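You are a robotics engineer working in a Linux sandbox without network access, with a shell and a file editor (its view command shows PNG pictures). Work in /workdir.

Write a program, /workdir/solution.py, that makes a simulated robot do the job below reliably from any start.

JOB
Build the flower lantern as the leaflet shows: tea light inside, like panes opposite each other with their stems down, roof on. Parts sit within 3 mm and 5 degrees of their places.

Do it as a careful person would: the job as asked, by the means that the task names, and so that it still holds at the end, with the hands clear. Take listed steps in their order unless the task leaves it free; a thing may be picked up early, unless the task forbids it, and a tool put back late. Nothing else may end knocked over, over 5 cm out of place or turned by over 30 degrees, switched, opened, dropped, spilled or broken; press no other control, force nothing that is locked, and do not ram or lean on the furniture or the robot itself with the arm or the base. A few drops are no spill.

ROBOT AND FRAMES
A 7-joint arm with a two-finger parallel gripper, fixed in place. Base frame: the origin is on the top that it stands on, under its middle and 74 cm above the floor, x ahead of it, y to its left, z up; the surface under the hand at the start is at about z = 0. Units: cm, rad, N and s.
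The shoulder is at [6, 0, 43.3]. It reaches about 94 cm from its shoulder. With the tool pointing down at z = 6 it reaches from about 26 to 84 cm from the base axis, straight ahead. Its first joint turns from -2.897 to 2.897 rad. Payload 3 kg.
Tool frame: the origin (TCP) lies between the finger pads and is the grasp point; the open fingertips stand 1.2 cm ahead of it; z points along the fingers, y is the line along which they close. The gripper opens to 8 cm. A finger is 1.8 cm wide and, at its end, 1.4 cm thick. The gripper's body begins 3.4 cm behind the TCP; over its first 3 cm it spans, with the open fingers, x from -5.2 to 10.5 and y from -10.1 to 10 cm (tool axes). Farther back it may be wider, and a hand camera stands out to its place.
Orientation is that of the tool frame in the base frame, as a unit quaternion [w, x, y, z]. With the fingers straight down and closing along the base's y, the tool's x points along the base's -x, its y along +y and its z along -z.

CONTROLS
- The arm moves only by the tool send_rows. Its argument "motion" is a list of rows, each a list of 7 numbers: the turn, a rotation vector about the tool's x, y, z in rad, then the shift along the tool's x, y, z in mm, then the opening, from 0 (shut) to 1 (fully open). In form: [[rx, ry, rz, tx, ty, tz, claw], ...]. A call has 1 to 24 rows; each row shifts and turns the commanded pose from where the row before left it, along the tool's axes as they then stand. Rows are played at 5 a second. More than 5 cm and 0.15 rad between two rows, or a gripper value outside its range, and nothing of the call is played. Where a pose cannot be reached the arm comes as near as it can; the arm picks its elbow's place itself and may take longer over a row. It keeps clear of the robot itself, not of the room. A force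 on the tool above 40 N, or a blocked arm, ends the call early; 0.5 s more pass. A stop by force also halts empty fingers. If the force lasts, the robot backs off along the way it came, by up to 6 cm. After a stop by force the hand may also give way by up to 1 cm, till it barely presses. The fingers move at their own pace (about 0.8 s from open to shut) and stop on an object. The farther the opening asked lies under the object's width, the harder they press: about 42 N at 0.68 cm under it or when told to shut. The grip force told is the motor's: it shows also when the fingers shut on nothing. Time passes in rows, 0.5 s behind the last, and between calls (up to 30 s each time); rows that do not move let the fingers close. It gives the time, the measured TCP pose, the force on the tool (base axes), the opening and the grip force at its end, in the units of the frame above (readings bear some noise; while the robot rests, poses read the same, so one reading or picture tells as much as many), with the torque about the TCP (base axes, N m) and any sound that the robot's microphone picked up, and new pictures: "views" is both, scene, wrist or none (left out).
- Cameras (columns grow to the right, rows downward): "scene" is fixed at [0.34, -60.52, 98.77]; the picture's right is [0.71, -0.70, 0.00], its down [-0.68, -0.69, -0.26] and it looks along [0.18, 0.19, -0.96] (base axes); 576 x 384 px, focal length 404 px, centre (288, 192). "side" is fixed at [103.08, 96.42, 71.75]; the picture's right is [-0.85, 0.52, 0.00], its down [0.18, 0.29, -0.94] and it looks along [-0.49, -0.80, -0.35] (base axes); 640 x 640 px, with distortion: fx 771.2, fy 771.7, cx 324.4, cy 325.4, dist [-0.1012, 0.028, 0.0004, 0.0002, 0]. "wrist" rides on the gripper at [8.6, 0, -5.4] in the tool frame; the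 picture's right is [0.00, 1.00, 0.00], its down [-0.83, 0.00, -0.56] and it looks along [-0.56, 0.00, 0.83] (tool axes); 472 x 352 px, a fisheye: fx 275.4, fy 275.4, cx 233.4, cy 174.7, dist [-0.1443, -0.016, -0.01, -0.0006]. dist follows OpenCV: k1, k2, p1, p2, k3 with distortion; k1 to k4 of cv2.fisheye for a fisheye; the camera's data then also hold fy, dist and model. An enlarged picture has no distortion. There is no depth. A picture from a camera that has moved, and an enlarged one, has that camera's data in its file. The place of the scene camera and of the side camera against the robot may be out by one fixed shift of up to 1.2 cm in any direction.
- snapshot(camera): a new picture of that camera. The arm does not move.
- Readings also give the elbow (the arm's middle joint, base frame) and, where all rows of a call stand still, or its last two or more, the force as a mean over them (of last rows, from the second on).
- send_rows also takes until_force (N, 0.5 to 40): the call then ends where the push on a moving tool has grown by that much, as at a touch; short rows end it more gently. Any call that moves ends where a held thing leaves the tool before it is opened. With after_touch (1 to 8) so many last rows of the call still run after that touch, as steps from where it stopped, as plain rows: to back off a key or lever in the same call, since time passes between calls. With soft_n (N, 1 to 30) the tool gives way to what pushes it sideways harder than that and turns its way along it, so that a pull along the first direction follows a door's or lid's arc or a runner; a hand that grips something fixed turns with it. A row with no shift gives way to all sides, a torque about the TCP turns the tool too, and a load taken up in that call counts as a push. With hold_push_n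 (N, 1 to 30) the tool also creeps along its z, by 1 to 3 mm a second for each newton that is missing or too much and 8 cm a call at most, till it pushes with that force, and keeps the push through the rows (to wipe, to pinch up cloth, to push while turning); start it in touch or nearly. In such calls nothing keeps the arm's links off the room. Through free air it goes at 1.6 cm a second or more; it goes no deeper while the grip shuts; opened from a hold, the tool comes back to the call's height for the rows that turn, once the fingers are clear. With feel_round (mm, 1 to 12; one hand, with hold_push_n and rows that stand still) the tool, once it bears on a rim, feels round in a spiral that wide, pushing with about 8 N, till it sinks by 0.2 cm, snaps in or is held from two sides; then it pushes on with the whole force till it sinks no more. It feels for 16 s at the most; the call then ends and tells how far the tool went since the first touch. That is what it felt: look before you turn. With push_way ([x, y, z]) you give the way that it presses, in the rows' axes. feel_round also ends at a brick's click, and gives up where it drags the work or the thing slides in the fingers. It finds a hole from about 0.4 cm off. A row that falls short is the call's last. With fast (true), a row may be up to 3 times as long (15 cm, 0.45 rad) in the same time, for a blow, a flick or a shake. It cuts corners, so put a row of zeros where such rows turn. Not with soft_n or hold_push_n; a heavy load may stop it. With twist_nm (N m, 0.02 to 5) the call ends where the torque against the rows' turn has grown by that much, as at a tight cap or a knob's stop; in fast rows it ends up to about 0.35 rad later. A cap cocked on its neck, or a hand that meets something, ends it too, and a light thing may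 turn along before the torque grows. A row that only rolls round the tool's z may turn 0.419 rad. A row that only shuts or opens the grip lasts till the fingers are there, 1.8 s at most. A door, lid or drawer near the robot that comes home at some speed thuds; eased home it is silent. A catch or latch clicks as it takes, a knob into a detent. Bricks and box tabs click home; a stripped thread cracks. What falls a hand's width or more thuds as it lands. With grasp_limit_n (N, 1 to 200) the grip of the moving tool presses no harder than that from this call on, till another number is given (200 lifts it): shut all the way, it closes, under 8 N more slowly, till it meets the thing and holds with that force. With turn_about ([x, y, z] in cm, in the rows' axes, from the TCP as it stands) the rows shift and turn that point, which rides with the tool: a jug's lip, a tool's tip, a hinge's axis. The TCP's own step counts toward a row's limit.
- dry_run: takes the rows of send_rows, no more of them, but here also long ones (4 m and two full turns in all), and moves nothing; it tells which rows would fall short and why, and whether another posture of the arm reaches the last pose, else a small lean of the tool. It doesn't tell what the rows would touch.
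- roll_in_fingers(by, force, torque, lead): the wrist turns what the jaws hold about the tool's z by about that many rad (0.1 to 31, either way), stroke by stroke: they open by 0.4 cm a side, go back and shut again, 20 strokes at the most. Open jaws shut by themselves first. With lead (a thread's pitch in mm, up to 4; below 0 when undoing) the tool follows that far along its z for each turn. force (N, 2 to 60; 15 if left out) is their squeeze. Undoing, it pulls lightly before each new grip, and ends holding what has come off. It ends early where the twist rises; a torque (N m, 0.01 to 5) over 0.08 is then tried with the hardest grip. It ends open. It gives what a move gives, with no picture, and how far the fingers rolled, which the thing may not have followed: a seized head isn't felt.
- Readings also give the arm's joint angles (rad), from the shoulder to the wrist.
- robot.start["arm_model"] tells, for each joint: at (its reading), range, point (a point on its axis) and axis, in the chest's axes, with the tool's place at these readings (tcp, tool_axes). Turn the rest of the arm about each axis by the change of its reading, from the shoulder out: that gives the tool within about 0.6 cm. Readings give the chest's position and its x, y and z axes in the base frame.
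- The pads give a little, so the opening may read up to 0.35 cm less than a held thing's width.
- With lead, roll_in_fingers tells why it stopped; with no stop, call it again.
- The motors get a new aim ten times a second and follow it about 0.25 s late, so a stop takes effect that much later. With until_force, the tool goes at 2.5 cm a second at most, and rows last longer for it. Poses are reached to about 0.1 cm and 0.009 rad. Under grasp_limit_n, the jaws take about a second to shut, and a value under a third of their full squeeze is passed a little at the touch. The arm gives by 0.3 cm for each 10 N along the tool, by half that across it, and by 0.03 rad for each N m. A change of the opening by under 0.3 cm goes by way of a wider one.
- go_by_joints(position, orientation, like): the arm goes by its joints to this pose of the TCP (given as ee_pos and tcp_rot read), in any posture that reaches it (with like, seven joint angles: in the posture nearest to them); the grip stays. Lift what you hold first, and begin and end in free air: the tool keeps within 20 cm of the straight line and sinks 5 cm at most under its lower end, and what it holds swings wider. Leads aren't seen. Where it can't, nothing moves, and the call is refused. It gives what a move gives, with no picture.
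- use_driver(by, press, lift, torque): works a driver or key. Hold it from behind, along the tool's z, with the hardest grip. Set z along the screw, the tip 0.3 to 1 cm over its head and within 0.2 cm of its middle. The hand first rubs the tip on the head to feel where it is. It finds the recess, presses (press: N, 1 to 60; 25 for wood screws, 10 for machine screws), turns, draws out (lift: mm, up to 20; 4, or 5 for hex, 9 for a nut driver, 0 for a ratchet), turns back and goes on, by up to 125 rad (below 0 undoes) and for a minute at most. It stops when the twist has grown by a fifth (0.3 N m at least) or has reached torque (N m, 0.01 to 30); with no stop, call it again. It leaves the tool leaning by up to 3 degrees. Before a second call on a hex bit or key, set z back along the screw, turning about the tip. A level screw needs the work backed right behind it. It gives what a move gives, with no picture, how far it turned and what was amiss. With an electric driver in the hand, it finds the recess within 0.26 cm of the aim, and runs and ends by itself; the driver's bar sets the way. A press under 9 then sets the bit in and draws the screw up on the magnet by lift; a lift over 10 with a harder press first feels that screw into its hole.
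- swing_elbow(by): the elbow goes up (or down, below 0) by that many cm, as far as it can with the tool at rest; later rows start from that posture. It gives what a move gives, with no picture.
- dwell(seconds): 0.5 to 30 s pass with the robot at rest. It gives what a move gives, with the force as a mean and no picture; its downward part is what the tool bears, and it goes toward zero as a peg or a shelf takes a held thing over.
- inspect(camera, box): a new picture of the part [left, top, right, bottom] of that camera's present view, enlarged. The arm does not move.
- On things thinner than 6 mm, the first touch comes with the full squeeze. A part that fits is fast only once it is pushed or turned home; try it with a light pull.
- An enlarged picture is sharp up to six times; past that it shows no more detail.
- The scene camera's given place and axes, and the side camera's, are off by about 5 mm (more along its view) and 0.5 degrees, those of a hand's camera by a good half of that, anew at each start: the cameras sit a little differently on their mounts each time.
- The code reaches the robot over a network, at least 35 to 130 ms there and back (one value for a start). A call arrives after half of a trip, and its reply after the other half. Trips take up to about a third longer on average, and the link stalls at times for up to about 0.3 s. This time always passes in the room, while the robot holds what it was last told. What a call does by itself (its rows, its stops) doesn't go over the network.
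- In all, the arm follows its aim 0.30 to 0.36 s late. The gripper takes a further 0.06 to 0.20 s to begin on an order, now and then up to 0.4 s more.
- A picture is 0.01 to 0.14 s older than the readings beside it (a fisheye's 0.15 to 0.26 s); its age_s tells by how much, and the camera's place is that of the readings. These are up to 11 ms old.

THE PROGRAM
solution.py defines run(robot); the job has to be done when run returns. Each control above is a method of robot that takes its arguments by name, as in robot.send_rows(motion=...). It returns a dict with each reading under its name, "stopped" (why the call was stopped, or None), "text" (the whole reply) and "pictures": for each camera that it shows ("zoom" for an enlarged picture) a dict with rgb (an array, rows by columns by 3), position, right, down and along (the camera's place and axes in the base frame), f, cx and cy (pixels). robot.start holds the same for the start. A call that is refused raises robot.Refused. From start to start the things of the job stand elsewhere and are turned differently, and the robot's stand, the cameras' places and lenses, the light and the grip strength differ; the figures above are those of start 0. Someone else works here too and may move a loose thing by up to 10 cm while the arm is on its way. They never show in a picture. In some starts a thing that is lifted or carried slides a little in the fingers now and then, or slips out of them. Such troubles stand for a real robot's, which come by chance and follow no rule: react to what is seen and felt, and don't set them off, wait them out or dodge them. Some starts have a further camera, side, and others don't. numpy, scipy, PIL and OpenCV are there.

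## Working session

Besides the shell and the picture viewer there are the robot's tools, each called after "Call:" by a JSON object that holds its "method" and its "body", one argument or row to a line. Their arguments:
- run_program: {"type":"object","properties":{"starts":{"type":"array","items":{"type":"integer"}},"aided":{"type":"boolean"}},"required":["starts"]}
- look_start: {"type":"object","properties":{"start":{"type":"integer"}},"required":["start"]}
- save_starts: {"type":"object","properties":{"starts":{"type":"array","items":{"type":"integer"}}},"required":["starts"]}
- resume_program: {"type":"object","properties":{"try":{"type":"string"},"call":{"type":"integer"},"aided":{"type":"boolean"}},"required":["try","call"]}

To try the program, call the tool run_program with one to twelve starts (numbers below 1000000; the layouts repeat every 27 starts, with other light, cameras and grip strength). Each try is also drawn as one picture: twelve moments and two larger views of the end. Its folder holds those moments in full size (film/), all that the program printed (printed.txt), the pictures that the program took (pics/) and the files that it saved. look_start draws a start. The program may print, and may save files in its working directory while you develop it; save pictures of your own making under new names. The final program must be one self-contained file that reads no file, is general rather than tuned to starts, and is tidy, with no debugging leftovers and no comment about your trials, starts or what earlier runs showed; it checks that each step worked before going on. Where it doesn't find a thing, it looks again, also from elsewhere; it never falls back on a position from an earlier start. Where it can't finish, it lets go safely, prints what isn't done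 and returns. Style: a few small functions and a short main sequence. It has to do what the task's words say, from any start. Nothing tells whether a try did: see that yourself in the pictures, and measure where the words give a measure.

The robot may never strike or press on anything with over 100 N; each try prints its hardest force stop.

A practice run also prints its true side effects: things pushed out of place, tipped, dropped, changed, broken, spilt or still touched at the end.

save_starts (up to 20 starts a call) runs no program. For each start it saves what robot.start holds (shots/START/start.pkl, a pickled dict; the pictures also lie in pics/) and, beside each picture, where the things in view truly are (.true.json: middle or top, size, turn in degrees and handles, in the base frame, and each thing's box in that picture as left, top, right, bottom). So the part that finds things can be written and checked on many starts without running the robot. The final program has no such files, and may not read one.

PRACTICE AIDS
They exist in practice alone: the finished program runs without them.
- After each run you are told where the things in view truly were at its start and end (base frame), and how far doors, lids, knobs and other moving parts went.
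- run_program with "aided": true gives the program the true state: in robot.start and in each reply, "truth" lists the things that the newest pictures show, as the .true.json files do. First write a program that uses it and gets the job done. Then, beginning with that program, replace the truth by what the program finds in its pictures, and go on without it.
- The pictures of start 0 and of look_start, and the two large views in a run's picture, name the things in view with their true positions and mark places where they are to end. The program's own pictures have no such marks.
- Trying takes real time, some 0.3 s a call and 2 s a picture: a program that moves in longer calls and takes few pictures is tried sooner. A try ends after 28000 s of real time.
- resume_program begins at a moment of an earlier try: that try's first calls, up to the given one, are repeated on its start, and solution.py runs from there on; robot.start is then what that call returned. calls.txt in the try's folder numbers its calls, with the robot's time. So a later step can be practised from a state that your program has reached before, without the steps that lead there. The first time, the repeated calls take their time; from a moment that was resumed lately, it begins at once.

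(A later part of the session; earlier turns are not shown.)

```bash
cd /workdir && ls && wc -l src/* dev/*.py && cat src/a_kin.py src/b_arm.py
```

```text
dev
log.txt
pics
runs
shots
solution.py
src
src_old
start0
  172 src/a_kin.py
  161 src/b_arm.py
  211 src/c_see.py
  156 src/d_kit.py
  201 src/e_bench.py
  202 src/f_job.py
    7 dev/draw.py
    6 dev/env.py
   37 dev/hooks.py
   17 dev/inhand.py
   28 dev/kin.py
   25 dev/lib.py
   13 dev/mont.py
   43 dev/mv.py
   30 dev/spy.py
   23 dev/t1.py
   25 dev/t10.py
    7 dev/t11.py
   28 dev/t12.py
   16 dev/t13.py
   23 dev/t2.py
   13 dev/t3.py
   17 dev/t4.py
   43 dev/t5.py
    8 dev/t6.py
   13 dev/t7.py
   29 dev/t8.py
    6 dev/t9.py
   79 dev/x1.py
  199 dev/x2.py
   23 dev/x3.py
 1861 total
from dataclasses import dataclass

import numpy as np
import cv2
from scipy.spatial.transform import Rotation

UP = np.array([0.0, 0.0, 1.0])
QUARTER = np.pi / 2


# ---------------------------------------------------------------- poses

def spin(axis, angle):
    """Rotation matrices about x (0), y (1) or z (2) for an array of angles."""
    angle = np.asarray(angle, float)
    i, j = (axis + 1) % 3, (axis + 2) % 3
    R = np.zeros(angle.shape + (3, 3))
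    R[..., axis, axis] = 1
    R[..., i, i] = R[..., j, j] = np.cos(angle)
    R[..., j, i] = np.sin(angle)
    R[..., i, j] = -np.sin(angle)
    return R


def pose(x=0.0, y=0.0, z=0.0, yaw=0.0, R=None):
    T = np.eye(4)
    T[:3, :3] = spin(2, yaw) if R is None else R
    T[:3, 3] = x, y, z
    return T


def hand_down(x, y, z, yaw, lean=0.0):
    """Tool pose with the fingers down and the camera toward yaw; lean raises the camera's side."""
    return pose(x, y, z, R=spin(2, yaw) @ spin(0, np.pi) @ spin(1, lean))


def moved(T, x=0.0, y=0.0, z=0.0):
    return pose(x, y, z) @ T


def nudge(step):
    """Small pose change from a shift and a rotation vector."""
    return pose(*step[:3], R=Rotation.from_rotvec(step[3:]).as_matrix())


def turn_of(R):
    return Rotation.from_matrix(R[:3, :3]).as_rotvec()


def carry(T, points):
    return np.asarray(points, float) @ T[:3, :3].T + T[:3, 3]


def yaw_of(T):
    return np.arctan2(T[1, 0], T[0, 0])


def wrap(angle, period=2 * np.pi):
    return (angle + period / 2) % period - period / 2


inv = np.linalg.inv


# ---------------------------------------------------------------- the arm's geometry

SHOULDER = np.array([6.0, 0.0, 43.3])
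UPPER_ARM = np.array([8.25, 0.0, 31.6])
FOREARM = np.array([-8.25, 0.0, 38.4])
WRIST = np.array([-8.8, 0.0, 20.7])
LIMITS = np.array([[-2.86, 2.86], [-1.72, 1.72], [-2.86, 2.86], [0.55, 3.03],
                   [-2.86, 2.86], [-0.57, 3.12], [-3.64, 2.07]])


def link_frames(q):
    """Axes and origins of the seven links, for rows of joint angles."""
    R, p, frames = np.eye(3), np.broadcast_to(SHOULDER, (len(q), 3)), []
    for i, offset in enumerate((None, None, None, UPPER_ARM, FOREARM, None, WRIST)):
        if offset is not None:
            p = p + R @ offset
        R = R @ spin(1 if i % 2 else 2, q[:, i])
        frames.append((R, p))
    return frames


def tool_at(q):
    R, p = link_frames(np.array([q]))[-1]
    return pose(*p[0], R=R[0])


def postures(T, roll=np.arange(-3.55, 2.0, 0.06)):
    """All joint solutions for a tool pose, one family member for each angle of the last joint."""
    R6 = T[:3, :3] @ spin(2, -roll)
    reach = T[:3, 3] - R6 @ WRIST - SHOULDER
    a, b = np.linalg.norm(UPPER_ARM), np.linalg.norm(FOREARM)
    found = []
    with np.errstate(invalid="ignore"):
        q4 = np.arccos(((reach ** 2).sum(1) - a * a - b * b) / (2 * a * b))
        q4 += np.arcsin(UPPER_ARM[0] / a) - np.arcsin(FOREARM[0] / b)
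        v4 = spin(1, -q4) @ UPPER_ARM + FOREARM
        v6 = np.einsum("nji,nj->ni", R6, reach)
        for side in (1, -1):
            q6 = side * np.arccos(v4[:, 2] / np.hypot(v6[:, 0], v6[:, 2])) - np.arctan2(v6[:, 0], v6[:, 2])
            q6 = wrap(q6 - 1.3) + 1.3
            v5 = np.einsum("nij,nj->ni", spin(1, q6), v6)
            q5 = wrap(np.arctan2(0, v4[:, 0]) - np.arctan2(v5[:, 1], v5[:, 0]))
            R3 = R6 @ spin(1, -q6) @ spin(2, -q5) @ spin(1, -q4)
            for s in (1, -1):
                found.append(np.stack([np.arctan2(s * R3[:, 1, 2], s * R3[:, 0, 2]), s * np.arccos(R3[:, 2, 2]),
                                       np.arctan2(s * R3[:, 2, 1], -s * R3[:, 2, 0]), q4, q5, q6, roll], 1))
    q = np.concatenate(found)
    return q[limit_margin(q) > 0]


def limit_margin(q):
    return np.minimum(q - LIMITS[:, 0], LIMITS[:, 1] - q).min(-1)


def balls(start, end, radius, n):
    return np.column_stack([np.linspace(start, end, n), np.full(n, radius)])


COLUMN = np.vstack([balls((6, 0, 16), (6, 0, 43), 6.2, 8), balls((-3, 0, 14), (5, 0, 12), 7.5, 3)])
LINK_BALLS = {1: balls((0, -6, 0), (0, 6, 0), 6.0, 3),
              2: balls((0, 0, 8), (0, 0, 24), 6.0, 4),
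              3: np.vstack([balls((0, -6, 0), (0, 6, 0), 6.0, 3), balls((-8.25, 0, 8), (-8.25, 0, 17), 6.0, 3)]),
              4: np.vstack([balls((0, 8, -18), (0, 8, -6), 3.0, 4), balls((0, 6, 0), (0, 0, 0), 5.0, 3)]),
              5: balls((-8.8, 0, -4), (-8.8, 0, 8), 4.6, 4)}
HAND_BALLS = np.vstack([balls((x, -8.3, z), (x, 8.3, z), 1.9, 7) for x in (-1.3, 1.3) for z in (-5.3, -8.5)]
                       + [balls((-3.5, 0, -5.2), (-3.5, 0, -11), 1.8, 3), balls((3, 0, -10), (8, 0, -7.5), 1.5, 3),
                          balls((9.2, -1, -6.3), (9.2, 1, -6.3), 2.4, 2)])
SELF_GAP = 3.2  # the robot keeps this far from itself, as these spheres measure it


def finger_balls(opening):
    return np.array([[0, s * (opening / 2 + out), z, r] for s in (1, -1) for out, z, r in ((0.7, 0.4, 0.9), (1.2, -2.0, 1.2))])


def arm_balls(q, riders=None):
    """Spheres (centre, radius) that cover each moving link; the riders go with the tool."""
    frames = link_frames(q)
    parts = dict(LINK_BALLS)
    parts[6] = HAND_BALLS if riders is None else np.vstack([HAND_BALLS, riders])
    return {i: (np.einsum("nij,kj->nki", frames[i][0], b[:, :3]) + frames[i][1][:, None], b[:, 3])
            for i, b in parts.items()}


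def self_clearance(spheres):
    n = len(spheres[1][0])
    column = (np.broadcast_to(COLUMN[:, :3], (n, len(COLUMN), 3)), COLUMN[:, 3])
    gap = np.full(n, np.inf)
    for i, others in ((4, (column, spheres[1])), (5, (column, spheres[1], spheres[2])),
                      (6, (column, spheres[1], spheres[2], spheres[3]))):
        centres, radii = spheres[i]
        for c, r in others:
            d = np.linalg.norm(centres[:, :, None] - c[:, None], axis=-1) - radii[:, None] - r
            gap = np.minimum(gap, d.min((1, 2)))
    return gap


def box_clearance(centres, radii, boxes):
    """Least gap between rows of spheres and boxes given as (pose, half sizes)."""
    gap = np.full(len(centres), np.inf)
    for T, half in boxes:
        d = np.abs((centres - T[:3, 3]) @ T[:3, :3]) - half
        d = np.linalg.norm(np.maximum(d, 0), axis=-1) + np.minimum(d.max(-1), 0)
        gap = np.minimum(gap, (d - radii).min(1))
    return gap


MOUNT = [(pose(-2.5, 4.2, 8.5), np.array([17.6, 16.9, 1.5])), (pose(-17, 17, 70), np.array([3.0, 3.0, 60.0])),
         (pose(0, 0, 3.5), np.array([9.5, 9.5, 3.5]))]


# ---------------------------------------------------------------- planning

class Trouble(Exception):
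    """A step didn't work."""


def clearance(q, boxes, riders=None, links=(3, 4, 5, 6)):
    """Least gap (cm) of the arm to itself, its mount, the table and the boxes, for rows of joint angles."""
    spheres = arm_balls(q, riders)
    centres = np.concatenate([spheres[i][0] for i in links], 1)
    radii = np.concatenate([spheres[i][1] for i in links])
    room = np.minimum(box_clearance(centres, radii, MOUNT + boxes), (centres[..., 2] - radii).min(1))
    return np.minimum(self_clearance(spheres) - SELF_GAP, room)


def hand_gap(T, boxes, riders):
    """Least gap (cm) of the hand to the table, and of the hand and what rides with it to the boxes."""
    spheres = np.vstack([HAND_BALLS, riders])
    centres = carry(T, spheres[:, :3])
    table = (centres[:, 2] - spheres[:, 3])[:len(HAND_BALLS)].min()
    return min(box_clearance(centres[None], spheres[:, 3], MOUNT + boxes)[0], table)


def best_posture(way, boxes, riders, near):
    """The posture for the first pose of a short way that leaves most room along it, with a score (-inf: none)."""
    gap = min(hand_gap(T, boxes, riders) for T in way)
    if gap < 0.4:
        return -np.inf, None
    first = q = postures(way[0])
    margin = np.full(len(q), np.inf)
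    for T in way:
        options = postures(T)
        if not len(options) or not len(q):
            return -np.inf, None
        jumps = np.linalg.norm(q[:, None] - options, axis=-1)
        q = options[jumps.argmin(1)]
        free = np.minimum(limit_margin(options), clearance(options, boxes, links=(3, 4, 5)) / 12)[jumps.argmin(1)]
        margin = np.minimum(margin, np.where(jumps.min(1) < 0.7, free, -1))
    score = np.minimum(margin, 0.2) + 0.1 * np.minimum(margin, 0.6) + 0.04 * min(gap, 2.5)
    score -= 0.015 * np.linalg.norm(first - near, axis=1) + 0.02 * np.abs(first[:, 2])
    score[margin < 0.02] = -np.inf
    return score.max(), first[score.argmax()]


def between(a, b, step=0.04):
    return np.linspace(a, b, int(np.abs(b - a).max() / step) + 2)


def raised(q, height):
    options = np.vstack([postures(moved(tool_at(q), z=height)), q + 9])
    return options[np.linalg.norm(options - q, axis=1).argmin()]


def path_length(path):
    q = np.vstack([between(a, b, 0.2) for a, b in zip(path, path[1:])])
    tips = link_frames(q)[-1][1]
    return np.linalg.norm(np.diff(tips, axis=0), axis=1).sum() + 5 * np.linalg.norm(np.diff(q, axis=0), axis=1).sum()


def joint_path(start, goal, boxes, riders, rng, gap=3.5):
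    """Postures that lead to the goal along clear straight lines in joint space: over the top, else by RRT-connect."""
    ends = np.array([start, goal])
    end_gaps = np.minimum(clearance(ends, boxes, riders) - 0.4, gap)

    def clear(a, b):
        q = between(a, b)
        need = np.minimum((end_gaps + 3 * np.linalg.norm(q[:, None] - ends, axis=-1)).min(1), gap)
        return limit_margin(b) > -0.02 and all((clearance(q[k::3], boxes, riders) >= need[k::3]).all()
                                               for k in (1, 0, 2) if len(q) > k)

    def shorten(path):
        reach = next(j for j in range(len(path) - 1, 0, -1) if j == 1 or clear(path[0], path[j]))
        return path[:1] + (shorten(path[reach:]) if reach < len(path) - 1 else path[-1:])

    def grow(tree, target, stride):
        chain = min(tree, key=lambda c: np.linalg.norm(c[-1] - target))
        q = chain[-1] + (target - chain[-1]) * min(1, stride / (np.linalg.norm(target - chain[-1]) + 1e-9))
        if clear(chain[-1], q):
            tree.append(chain + [q])
            return tree[-1]

    if clear(start, goal):
        return [goal]
    trees = [[[q]] + [[q, up] for up in (raised(q, h) for h in (4, 8, 13, 20)) if clear(q, up)] for q in ends]
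    found = [a + b[::-1] for a in trees[0] for b in trees[1] if clear(a[-1], b[-1])]
    for n in range(0 if found else 2000):
        target = start + (goal - start) * rng.random() + rng.normal(0, 0.25 + n / 1500, 7)
        ours = grow(trees[n % 2], np.clip(target, LIMITS[:, 0] + 0.05, LIMITS[:, 1] - 0.05), rng.uniform(0.2, 1.5))
        theirs = ours and grow(trees[1 - n % 2], ours[-1], np.inf)
        if theirs:
            path = ours + theirs[-2::-1]
            found.append(shorten(path[::-1] if n % 2 else path))
        if len(found) >= 8 or found and n > 200:
            break
    if not found:
        raise Trouble("there is no clear path")
    return min(found, key=path_length)[1:]


# ---------------------------------------------------------------- moving

class Arm:
    """The robot, with the pose that it was last told (aim) and the pose that it reads (at)."""

    def __init__(self, robot):
        self.robot, self.opening, self.rng = robot, 8.0, np.random.default_rng(0)
        self.read(robot.start)
        self.aim = self.at

    def read(self, reply):
        self.reply, self.q, self.width = reply, np.array(reply["joint angles"]), reply["width"]
        self.at = pose(*reply["ee_pos"], R=Rotation.from_quat(np.roll(reply["tcp_rot"], -1)).as_matrix())
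        self.force = np.array(reply["contact_force"])
        return reply

    def send(self, rows, **options):
        """Play rows of (turn, shift in cm); tells whether they ran to their end."""
        for i in range(0, len(rows), 24):
            motion = [[*map(float, r[:3]), *map(float, 10 * r[3:]), self.opening / 8] for r in rows[i:i + 24]]
            reply = self.read(self.robot.send_rows(motion=motion, **options))
            if reply["stopped"] or "out of reach" in reply["text"]:
                self.aim = self.at
                return False
        return True

    def line(self, T, step=2.0, rest=1, **options):
        """Go straight to a pose, by step cm a row; tells whether it got there without a stop."""
        turn, shift, R = turn_of(inv(self.aim) @ T), T[:3, 3] - self.aim[:3, 3], self.aim[:3, :3]
        n = int(max(np.linalg.norm(shift) / step, np.linalg.norm(turn) / 0.1)) + 1
        rows = [np.r_[turn / n, shift / n @ R @ Rotation.from_rotvec(turn * i / n).as_matrix()] for i in range(n)]
        self.aim = T
        return self.send(rows + [np.zeros(6)] * rest, **options)

    def grip(self, opening):
        self.opening = opening
        self.send([np.zeros(6)] * (1 if opening else 3))
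        return self.width

    def by_joints(self, q):
        """Go by the joints to a posture; a refused move is made in two halves."""
        T = tool_at(q)
        turn = np.roll(Rotation.from_matrix(T[:3, :3]).as_quat(), 1)
        try:
            self.read(self.robot.go_by_joints(position=T[:3, 3].tolist(), orientation=turn.tolist(), like=q.tolist()))
        except self.robot.Refused:
            if np.abs(q - self.q).max() < 0.3:
                raise Trouble("the arm finds no way there")
            self.by_joints((self.q + q) / 2)
            return self.by_joints(q)
        self.aim = T
        if self.reply["stopped"]:
            self.aim = self.at
            raise Trouble("the arm was stopped on its way")

    def travel(self, goal, boxes, riders):
        """Go to a posture on a clear path."""
        for q in joint_path(self.q, goal, boxes, riders, self.rng):
            for via in between(self.q, q, 1.2)[1:]:
                self.by_joints(via)
```

```bash
cd /workdir && cat src/c_see.py src/d_kit.py
```

```text
# ---------------------------------------------------------------- pictures

class View:
    """A picture with its lens and the pose (camera) of the camera that took it."""

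    def __init__(self, picture, camera=None):
        self.picture, self.f = picture, picture["f"]
        axes = np.column_stack([picture["right"], picture["down"], picture["along"]])
        given = pose(*picture["position"], R=Rotation.from_matrix(axes).as_matrix())
        self.camera = given if camera is None else camera
        self.rgb = np.asarray(picture["rgb"], np.float32)
        self.size = np.array(self.rgb.shape[1::-1])
        self.smooth = cv2.GaussianBlur(np.sqrt(self.rgb + 8), (0, 0), 0.8)

    def project(self, points, camera=None):
        """Pixels of points in the base frame; those out of the lens's sight come out far off the picture."""
        p = self.picture
        x, y, z = np.moveaxis(carry(inv(self.camera if camera is None else camera), points), -1, 0)
        radius = np.hypot(x, y) + 1e-9
        angle = np.arctan2(radius, z)
        k = p.get("dist", np.zeros(5))
        if p.get("model") == "fisheye":
            bent, widest = angle * np.polyval([*k[3::-1], 1], angle ** 2), 1.15
        else:
            r = np.tan(np.minimum(angle, 1.4))
            bent, widest = r * np.polyval([k[4], k[1], k[0], 1], r ** 2), 1.3
        scale = np.where(angle < widest, bent, 50.0) / radius
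        return np.stack([p["f"] * x * scale + p["cx"], p.get("fy", p["f"]) * y * scale + p["cy"]], -1)

    def shows(self, pixels, border=2):
        return ((pixels > border) & (pixels < self.size - border)).all(-1)

    def sample(self, image, pixels):
        flat = (pixels - 0.5).astype(np.float32).reshape(-1, 2)
        rows = -(-len(flat) // 1000)
        padded = np.resize(flat, (rows, 1000, 2))
        values = cv2.remap(image, padded, None, cv2.INTER_LINEAR, borderMode=cv2.BORDER_REPLICATE)
        return values.reshape(rows * 1000, -1)[:len(flat)].reshape(pixels.shape[:-1] + image.shape[2:])

    def tones(self):
        """For each pixel: brightness, red over green and green over blue against the table's white, and roughness."""
        log = np.log(cv2.GaussianBlur(self.rgb, (0, 0), 0.7) + 6)
        tones = np.dstack([log.mean(2), log[..., 0] - log[..., 1], log[..., 1] - log[..., 2]])
        grey = tones[(np.abs(tones[..., 1:]) < 0.15).all(2) & (tones[..., 0] > 3)]
        white = np.median(grey[grey[:, 0] >= np.median(grey[:, 0])], 0) if len(grey) else 0
        slope = np.hypot(*np.gradient(cv2.GaussianBlur(tones[..., 0], (0, 0), 0.7)))
        return np.dstack([tones - white, slope / (slope + 0.015)]).astype(np.float32)


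# ---------------------------------------------------------------- rough search by colour

# Each tone's middle and spread in the four measures of View.tones.
TONES = {"pale": ((0.0, 0.0, 0.0, 0), (0.6, 0.07, 0.09, 9)), "bare": ((0.0, 0.0, 0.0, 0), (0.8, 0.06, 0.07, 0.55)),
         "rim": ((-0.15, 0.01, 0.02, 0.8), (0.6, 0.06, 0.08, 0.35)), "flame": ((-0.2, 0.06, 0.2, 0), (0.5, 0.08, 0.14, 9)),
         "slate": ((-0.95, -0.05, -0.07, 0), (0.55, 0.08, 0.08, 9)), "ink": ((-1.2, 0.0, 0.0, 0), (0.6, 0.1, 0.1, 9)),
         "wood": ((-0.55, 0.18, 0.29, 0), (0.8, 0.12, 0.15, 9)), "copper": ((-0.7, 0.48, 0.5, 0), (0.9, 0.2, 0.3, 9)),
         "green": ((-0.9, -0.12, 0.3, 0), (1.2, 0.16, 0.25, 9)), "pink": ((-0.8, 0.45, -0.03, 0), (1.2, 0.35, 0.15, 9))}
CELL = 0.5
GROUND = np.stack(np.meshgrid(np.arange(-40, 105, CELL), np.arange(-100, 100, CELL), [0.0], indexing="ij"), -1)[:, :, 0]


def likeness(tones, name):
    middle, spread = np.float32(TONES[name])
    return np.exp(-(((tones - middle) / spread) ** 2).sum(-1))


def search_yaws(kind):
    return np.arange(0, 2 * np.pi / kind.turns - 0.01, 0.08)


def spot_scores(view, kind):
    """How well a kind's pattern of coloured spots matches the picture, for each yaw and each place on the table."""
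    tones, yaws = view.tones(), search_yaws(kind)
    scores = np.ones((len(yaws),) + GROUND.shape[:2], np.float32)
    for name, points in kind.spots.items():
        layers, image = {}, likeness(tones, name)
        for z in set(points[:, 2]):
            pixels = view.project(GROUND + z * UP)
            layers[z] = np.where(view.shows(pixels), view.sample(image, pixels), np.float32(0.15))
        for score, yaw in zip(scores, yaws):
            shifts = np.rint(carry(pose(yaw=yaw), points)[:, :2] / -CELL).astype(int)
            score *= sum(np.roll(layers[z], s, (0, 1)) for s, z in zip(shifts, points[:, 2])) / len(points)
    return scores ** 2


def likely_places(scores, kind, taken, count=3):
    """The poses with the best scores, outside the boxes that are taken."""
    scores, points, places = scores.reshape(len(scores), -1), GROUND.reshape(-1, 3), []
    best = scores.max(0) * (box_clearance(points[:, None] + UP, 0, taken) > 0.7 * min(kind.half[:2]))
    for _ in range(count):
        i = best.argmax()
        places.append(pose(*points[i], search_yaws(kind)[scores[:, i].argmax()]))
        best[np.linalg.norm(points - points[i], axis=1) < 4] = 0
    return places


# ---------------------------------------------------------------- shapes and their edges

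def rectangle(a, b, z, x=0.0, y=0.0):
    return np.array([[x + a, y + b, z], [x - a, y + b, z], [x - a, y - b, z], [x + a, y - b, z]])


def circle(radius, z, n=36):
    t = np.arange(n) * 2 * np.pi / n
    return np.column_stack([radius * np.cos(t), radius * np.sin(t), np.full(n, z)])


def loop(corners):
    return list(zip(corners, np.roll(corners, -1, 0)))


def prism(low, high):
    return loop(low) + loop(high) + list(zip(low, high))


def solid(low, high):
    """Outward planes (normal, distance) of the convex body between two outlines, drawn in a little."""
    normals = np.vstack([np.cross(np.roll(low, -1, 0) - low, high - low), -UP, UP])
    normals /= np.linalg.norm(normals, axis=1)[:, None]
    return normals, (normals * np.vstack([low, low[0], high[0]])).sum(1) - 0.03


def hidden(eye, points, solids):
    """Which points lie behind or in one of the convex solids, as seen from the eye."""
    out = np.zeros(len(points), bool)
    for normals, distances in solids:
        rate, gap = (points - eye) @ normals.T, distances - normals @ eye
        t = gap / np.where(np.abs(rate) < 1e-9, 1e-9, rate)
        out |= np.maximum(np.where(rate <= -1e-9, t, 0).max(1), 0) < np.minimum(np.where(rate > -1e-9, t, 1).min(1), 1)
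    return out


class Shape:
    """Points along a part's edges, with their directions, and the solids that it is made of."""

    def __init__(self, edges, solids, spacing=0.25):
        points, along = [], []
        for a, b in edges:
            length = np.linalg.norm(b - a)
            n = max(1, int(length / spacing))
            points.append(a + (b - a) * (np.arange(n)[:, None] + 1) / (n + 1))
            along.append(np.tile((b - a) / length, (n, 1)))
        self.points, self.along, self.solids = np.vstack(points), np.vstack(along), solids

    def joined(self, other):
        self.points, self.along = np.vstack([self.points, other.points]), np.vstack([self.along, other.along])
        self.solids = self.solids + other.solids
        return self


def edge_profiles(view, shape, T, reach, others=()):
    """For the edge points in sight: their indices, pixels, normals and the contrast along those normals."""
    eye, points = view.camera[:3, 3], carry(T, shape.points)
    pixels = view.project(points)
    tangent = view.project(points + 0.05 * shape.along @ T[:3, :3].T) - pixels
    seen = view.shows(pixels, 3) & (np.linalg.norm(tangent, axis=1) > 1e-3)
    for other, place in ((shape, T), *others):
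        seen &= ~hidden(carry(inv(place), eye), carry(inv(place), points), other.solids)
    index = np.flatnonzero(seen)
    tangent = tangent[index] / np.linalg.norm(tangent[index], axis=1)[:, None]
    normal = tangent[:, ::-1] * [1, -1]
    if not len(index):
        return index, pixels[index], normal, np.zeros((0, 4 * reach + 1))
    steps = np.arange(-2 * reach - 1, 2 * reach + 2)[:, None] / 2
    strip = sum(view.sample(view.smooth, (pixels[index] + s * tangent)[:, None] + steps * normal[:, None])
                for s in (-1.5, 0, 1.5)) / 3
    return index, pixels[index], normal, np.linalg.norm(strip[:, 2:] - strip[:, :-2], axis=-1)


def match_edges(view, shape, T, reach, others=()):
    """Pairs each edge point in sight with the nearest clear edge of the picture within reach (pixels)."""
    index, pixels, normal, contrast = edge_profiles(view, shape, T, reach, others)
    offsets = np.arange(-2 * reach + 1, 2 * reach) / 2
    left, mid, right = contrast[:, :-2], contrast[:, 1:-1], contrast[:, 2:]
    strength = np.where((mid >= left) & (mid > right), mid ** 2 / (mid ** 2 + 0.2 ** 2), 0)
    rows, best = np.arange(len(index)), (strength * np.exp(-(offsets / reach) ** 2)).argmax(1)
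    a, b, c = left[rows, best], mid[rows, best], right[rows, best]
    offset = offsets[best] + 0.25 * np.clip((c - a) / np.maximum(2 * b - a - c, 1e-6), -1, 1)
    return index, pixels + offset[:, None] * normal, normal, strength[rows, best]


def fit(scene, spread, reaches=(12, 8, 5, 3, 2, 2)):
    """Finds the numbers, each within about its spread of 0, with which the scene's edges lie on the pictures'.

    scene(numbers) lists (view, camera pose, shape, pose of the shape, things that may hide it). Returns the
    numbers and the share of the edge points that found their edge."""
    spread = np.asarray(spread, float)
    x = np.zeros(len(spread))
    for reach in reaches:
        matches = []
        for view, camera, shape, T, others in scene(x):
            view.camera = camera
            matches.append(match_edges(view, shape, T, reach, others))
        strength = np.concatenate([m[3] for m in matches])
        if len(strength) < 10:
            return x, 0.0

        def misses(numbers):
            return np.concatenate([((view.project(carry(T, shape.points[i]), camera) - target) * normal).sum(1)
                                   for (view, camera, shape, T, _), (i, target, normal, _) in zip(scene(numbers), matches)])

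        miss = misses(x)
        slope = np.column_stack([(misses(x + 1e-3 * s) - miss) / 1e-3 for s in np.diag(spread)])
        step = np.zeros(len(x))
        for scale in (1, 0.5, 0.25, 0.25):
            weight = 0.1 * strength / (1 + ((miss + slope @ step) / (scale * reach)) ** 2) ** 2
            step = -np.linalg.solve(slope.T * weight @ slope + np.eye(len(x)), slope.T * weight @ miss + x / spread)
        x = x + step * spread
    return x, float(np.mean(strength * (np.abs(miss + slope @ step) < 1.2)))


# ---------------------------------------------------------------- the kit (cm; each frame is under its part's middle)

DECK, PITCH, SOCKET_FLOOR, POST_LENGTH, PANE_HEIGHT = 2.6, 4.2, 0.95, 12.3, 10.5
EAVES = SOCKET_FLOOR + POST_LENGTH
BOARD = pose(0, -9.65, 0, R=spin(0, np.pi / 3))  # the leaflet's face


def block(a, b, top, bottom=0.0):
    return rectangle(a, b, bottom), rectangle(a, b, top)


def block_shape(a, b, top):
    return Shape(prism(*block(a, b, top)), [solid(*block(a, b, top))])


def base_shape():
    edges = prism(*block(6.8, 6.8, DECK)) + loop(circle(2.28, 3.1)) + loop(circle(1.96, 3.1))
    for x, y, _ in rectangle(PITCH, PITCH, 0):
        edges += loop(rectangle(0.925, 0.925, DECK - 0.1, x, y))
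    return Shape(edges, [solid(*block(6.8, 6.8, DECK - 0.1))])


def light_shape():
    low, high = circle(1.89, 0, 60), circle(1.88, 1.81, 60)
    return Shape(loop(low) + loop(high), [solid(low[::3], high[::3]), solid(circle(0.4, 1.8, 8), circle(0.3, 3.8, 8))])


def post_shape():
    """A square post with a groove in its +x face and one in its +y face."""
    h, g, d = 0.89, 0.25, 0.48
    outline = [(h, h), (g, h), (g, d), (-g, d), (-g, h), (-h, h), (-h, -h), (h, -h), (h, -g), (d, -g), (d, g), (h, g)]
    low, high = (np.column_stack([outline, np.full(12, z)]) for z in (0.0, POST_LENGTH))
    ribs = Shape([(a, b) for a, b in zip(low, high) if np.abs(a).max() == h], [], 0.4)
    return Shape(loop(low) + loop(high), [solid(*block(h, h, POST_LENGTH))], 0.08).joined(ribs)


def pane_shape():
    """The short edges at a pane's corners count much: seen edge-on, they alone tell how it has slid."""
    low, high = block(3.65, 0.2, PANE_HEIGHT)
    rims = loop(low) + loop(high)
    seams = loop(rectangle(3.25, 0.2, PANE_HEIGHT))[1::2]
    return Shape(rims[::2] + list(zip(low, high)), [solid(low, high)]).joined(Shape(rims[1::2] + seams, [], 0.025))


def roof_shape():
    frame, hood = block(5.87, 5.87, 1.58), (rectangle(4.68, 4.68, 1.58), rectangle(1.29, 1.29, 3.07))
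    knob = circle(1.25, 3.1, 12), circle(1.25, 5.6, 12)
    return Shape(prism(*frame) + prism(*hood), [solid(*frame), solid(*hood), solid(*knob)])


def leaflet_shape():
    edges = loop(rectangle(21, 15, 0, 0, 15)) + loop(rectangle(4.5, 4.5, 0, 15.1, 6.4))
    edges += [((u, 0.7, 0), (u, 27, 0)) for u in (-10.05, 0, 10.05)] + [((-20, v, 0), (20, v, 0)) for v in (13.9, 27)]
    return Shape([carry(BOARD, edge) for edge in edges], [], 0.6)


def hand_shape(width):
    fingers = [solid(rectangle(1.0, 1.6, -3.4, 0, s * (width / 2 + 1.6)), rectangle(1.0, 0.8, 1.3, 0, s * (width / 2 + 0.75)))
               for s in (1, -1)]
    return Shape([(np.zeros(3), UP)], fingers + [solid(*block(2.0, 10, -3.9, -12))])


def fringe(a, b, z, n=3):
    return np.vstack([np.linspace(p, q, n, endpoint=False) for p, q in loop(rectangle(a, b, z))])


def printed(*places):
    return carry(BOARD, [(u, v, 0) for u, v in places])


def top_grips(yaws, *styles):
    """Grips from above for each (height, lean, how far the TCP stays short), with costs: deep and upright is best."""
    lowest = min(style[0] for style in styles)
    return [(hand_down(0, 0, height, k * 2 * np.pi / yaws, s * lean) @ pose(z=-short), 0.25 * lean + 0.1 * (height - lowest))
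            for k in range(yaws) for height, lean, short in styles for s in ((1, -1) if lean else (1,))]


@dataclass(eq=False)
class Kind:
    """A sort of thing: its edges, the box round it, how often it repeats in a turn, its colours, its grips."""
    name: str
    shape: Shape
    half: tuple
    turns: int
    spots: dict = None
    width: float = 0.0
    grips: list = None
    plain: float = 0.5  # the share of its edges that a picture must show

    def spheres(self):
        """Spheres that cover it, in its own frame."""
        grid = [np.linspace(-h, h, int(h / 0.7) + 1) for h in np.maximum(np.array(self.half) - 0.6, 0)]
        centres = np.stack(np.meshgrid(*grid), -1).reshape(-1, 3) + self.half[2] * UP
        return np.column_stack([centres, np.full(len(centres), 1.0)])


BASE = Kind("base", base_shape(), (6.8, 6.8, 1.55), 4,
            {"slate": np.vstack([fringe(6, 6, DECK), circle(3.1, DECK, 4)]), "pale": fringe(8.2, 8.2, 1.3, 4)})
HOLDER = Kind("post holder", block_shape(5.6, 5.6, 3.0), (5.6, 5.6, 1.5), 4,
              {"wood": np.vstack([fringe(4.8, 4.8, 3), circle(1.5, 3, 4)]), "pale": fringe(7.2, 7.2, 1.5, 4)})
RACK = Kind("pane rack", block_shape(5.0, 8.5, 3.0), (5.0, 8.5, 1.5), 2,
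            {"wood": fringe(4.4, 7.8, 3, 5), "pale": fringe(6.6, 10.1, 1.5, 4)})
LEAFLET = Kind("leaflet", leaflet_shape(), (21, 9.65, 13.25), 1, {
    "copper": printed((-5, 9), (3.7, 9), (6.5, 9), (13, 4), (17.2, 4), (13, 9), (17.2, 9)),
    "ink": printed((-17.5, 19), (-15, 19), (-12.5, 19), (10.9, 4), (19.3, 4), (10.9, 9), (19.3, 9)),
    "pale": printed(*[(u, v) for u in (-9.3, -0.7) for v in (4, 9)], *[(u, 15) for u in (-19, -11, -1, 1, 11, 19)])})
LIGHT = Kind("tea light", light_shape(), (1.9, 1.9, 1.9), 80,
             {"flame": np.array([2.4 * UP]), "rim": circle(1.9, 1.2, 12), "bare": circle(3.8, 0.5, 12)},
             3.75, top_grips(24, *[(1.45, lean, 0.4 + 0.65 * lean) for lean in (0, 0.35, 0.7)]), 0.35)
POST = Kind("post", post_shape(), (0.9, 0.9, POST_LENGTH / 2), 1, None, 1.8,
            top_grips(4, *[(POST_LENGTH - depth, lean, 0) for depth in (2.1, 1.2) for lean in (0, 0.17, 0.33)]))
FERN, DAISY = (Kind(name, pane_shape(), (3.65, 0.2, PANE_HEIGHT / 2), 2, None, 0.4,
                    top_grips(2, (PANE_HEIGHT - 2, 0, 0), *[(PANE_HEIGHT - 1.1, lean, 0) for lean in (0, 0.2)]))
               for name in ("fern pane", "daisy pane"))
ROOF = Kind("roof", roof_shape(), (5.9, 5.9, 2.8), 4,
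            {"copper": np.vstack([circle(3, 2, 8), rectangle(3.9, 3.9, 2)]), "wood": fringe(5.3, 5.3, 1.6),
             "pale": fringe(7.2, 7.2, 1, 4)}, 2.5, top_grips(12, (4.55, 0, 0), (4.7, 0.2, 0), (4.8, 0.4, 0)))

HOLES = [pose(x, y, 1.0) for x, y, _ in rectangle(3, 3, 0)]
SLOTS = [pose(0, y, 0.8) for y in (-6.6, -2.2, 2.2, 6.6)]
SIDES = [pose(yaw=k * QUARTER) for k in range(4)]


@dataclass(eq=False)
class Seat:
    """Where a part goes: poses in the base's frame that are all alike, and how deep it sinks in."""
    poses: list
    depth: float


RING = Seat([pose(z=DECK, yaw=k * np.pi / 6) for k in range(12)], 0.5)
SOCKETS = [Seat([side @ pose(-PITCH, -PITCH, SOCKET_FLOOR)], DECK - SOCKET_FLOOR) for side in SIDES]
GROOVES = [Seat([side @ pose(0, -PITCH, DECK, flip) for flip in (0, np.pi)], EAVES - DECK) for side in SIDES]
TOP = Seat([side @ pose(z=EAVES - 0.97) for side in SIDES], 0.97)


@dataclass(eq=False)
class Thing:
    kind: Kind
    place: np.ndarray
    share: float = 0.0

    def boxes(self):
        if self.kind is LEAFLET:
            return [(self.place @ BOARD @ pose(0, 15.2, -1.5), (21.5, 15.7, 2.0)), (self.place @ pose(0, 4, 9), (21, 5.7, 9))]
        if self.kind is ROOF:
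            return [(self.place @ pose(z=1.1), (5.9, 5.9, 1.1)), (self.place @ pose(z=2.8), (1.5, 1.5, 2.8))]
        return [(self.place @ pose(z=self.kind.half[2]), self.kind.half)]

    def middle(self):
        return carry(self.place, self.kind.half[2] * UP)

    def outline(self):
        return carry(self.place, self.kind.shape.points)
```

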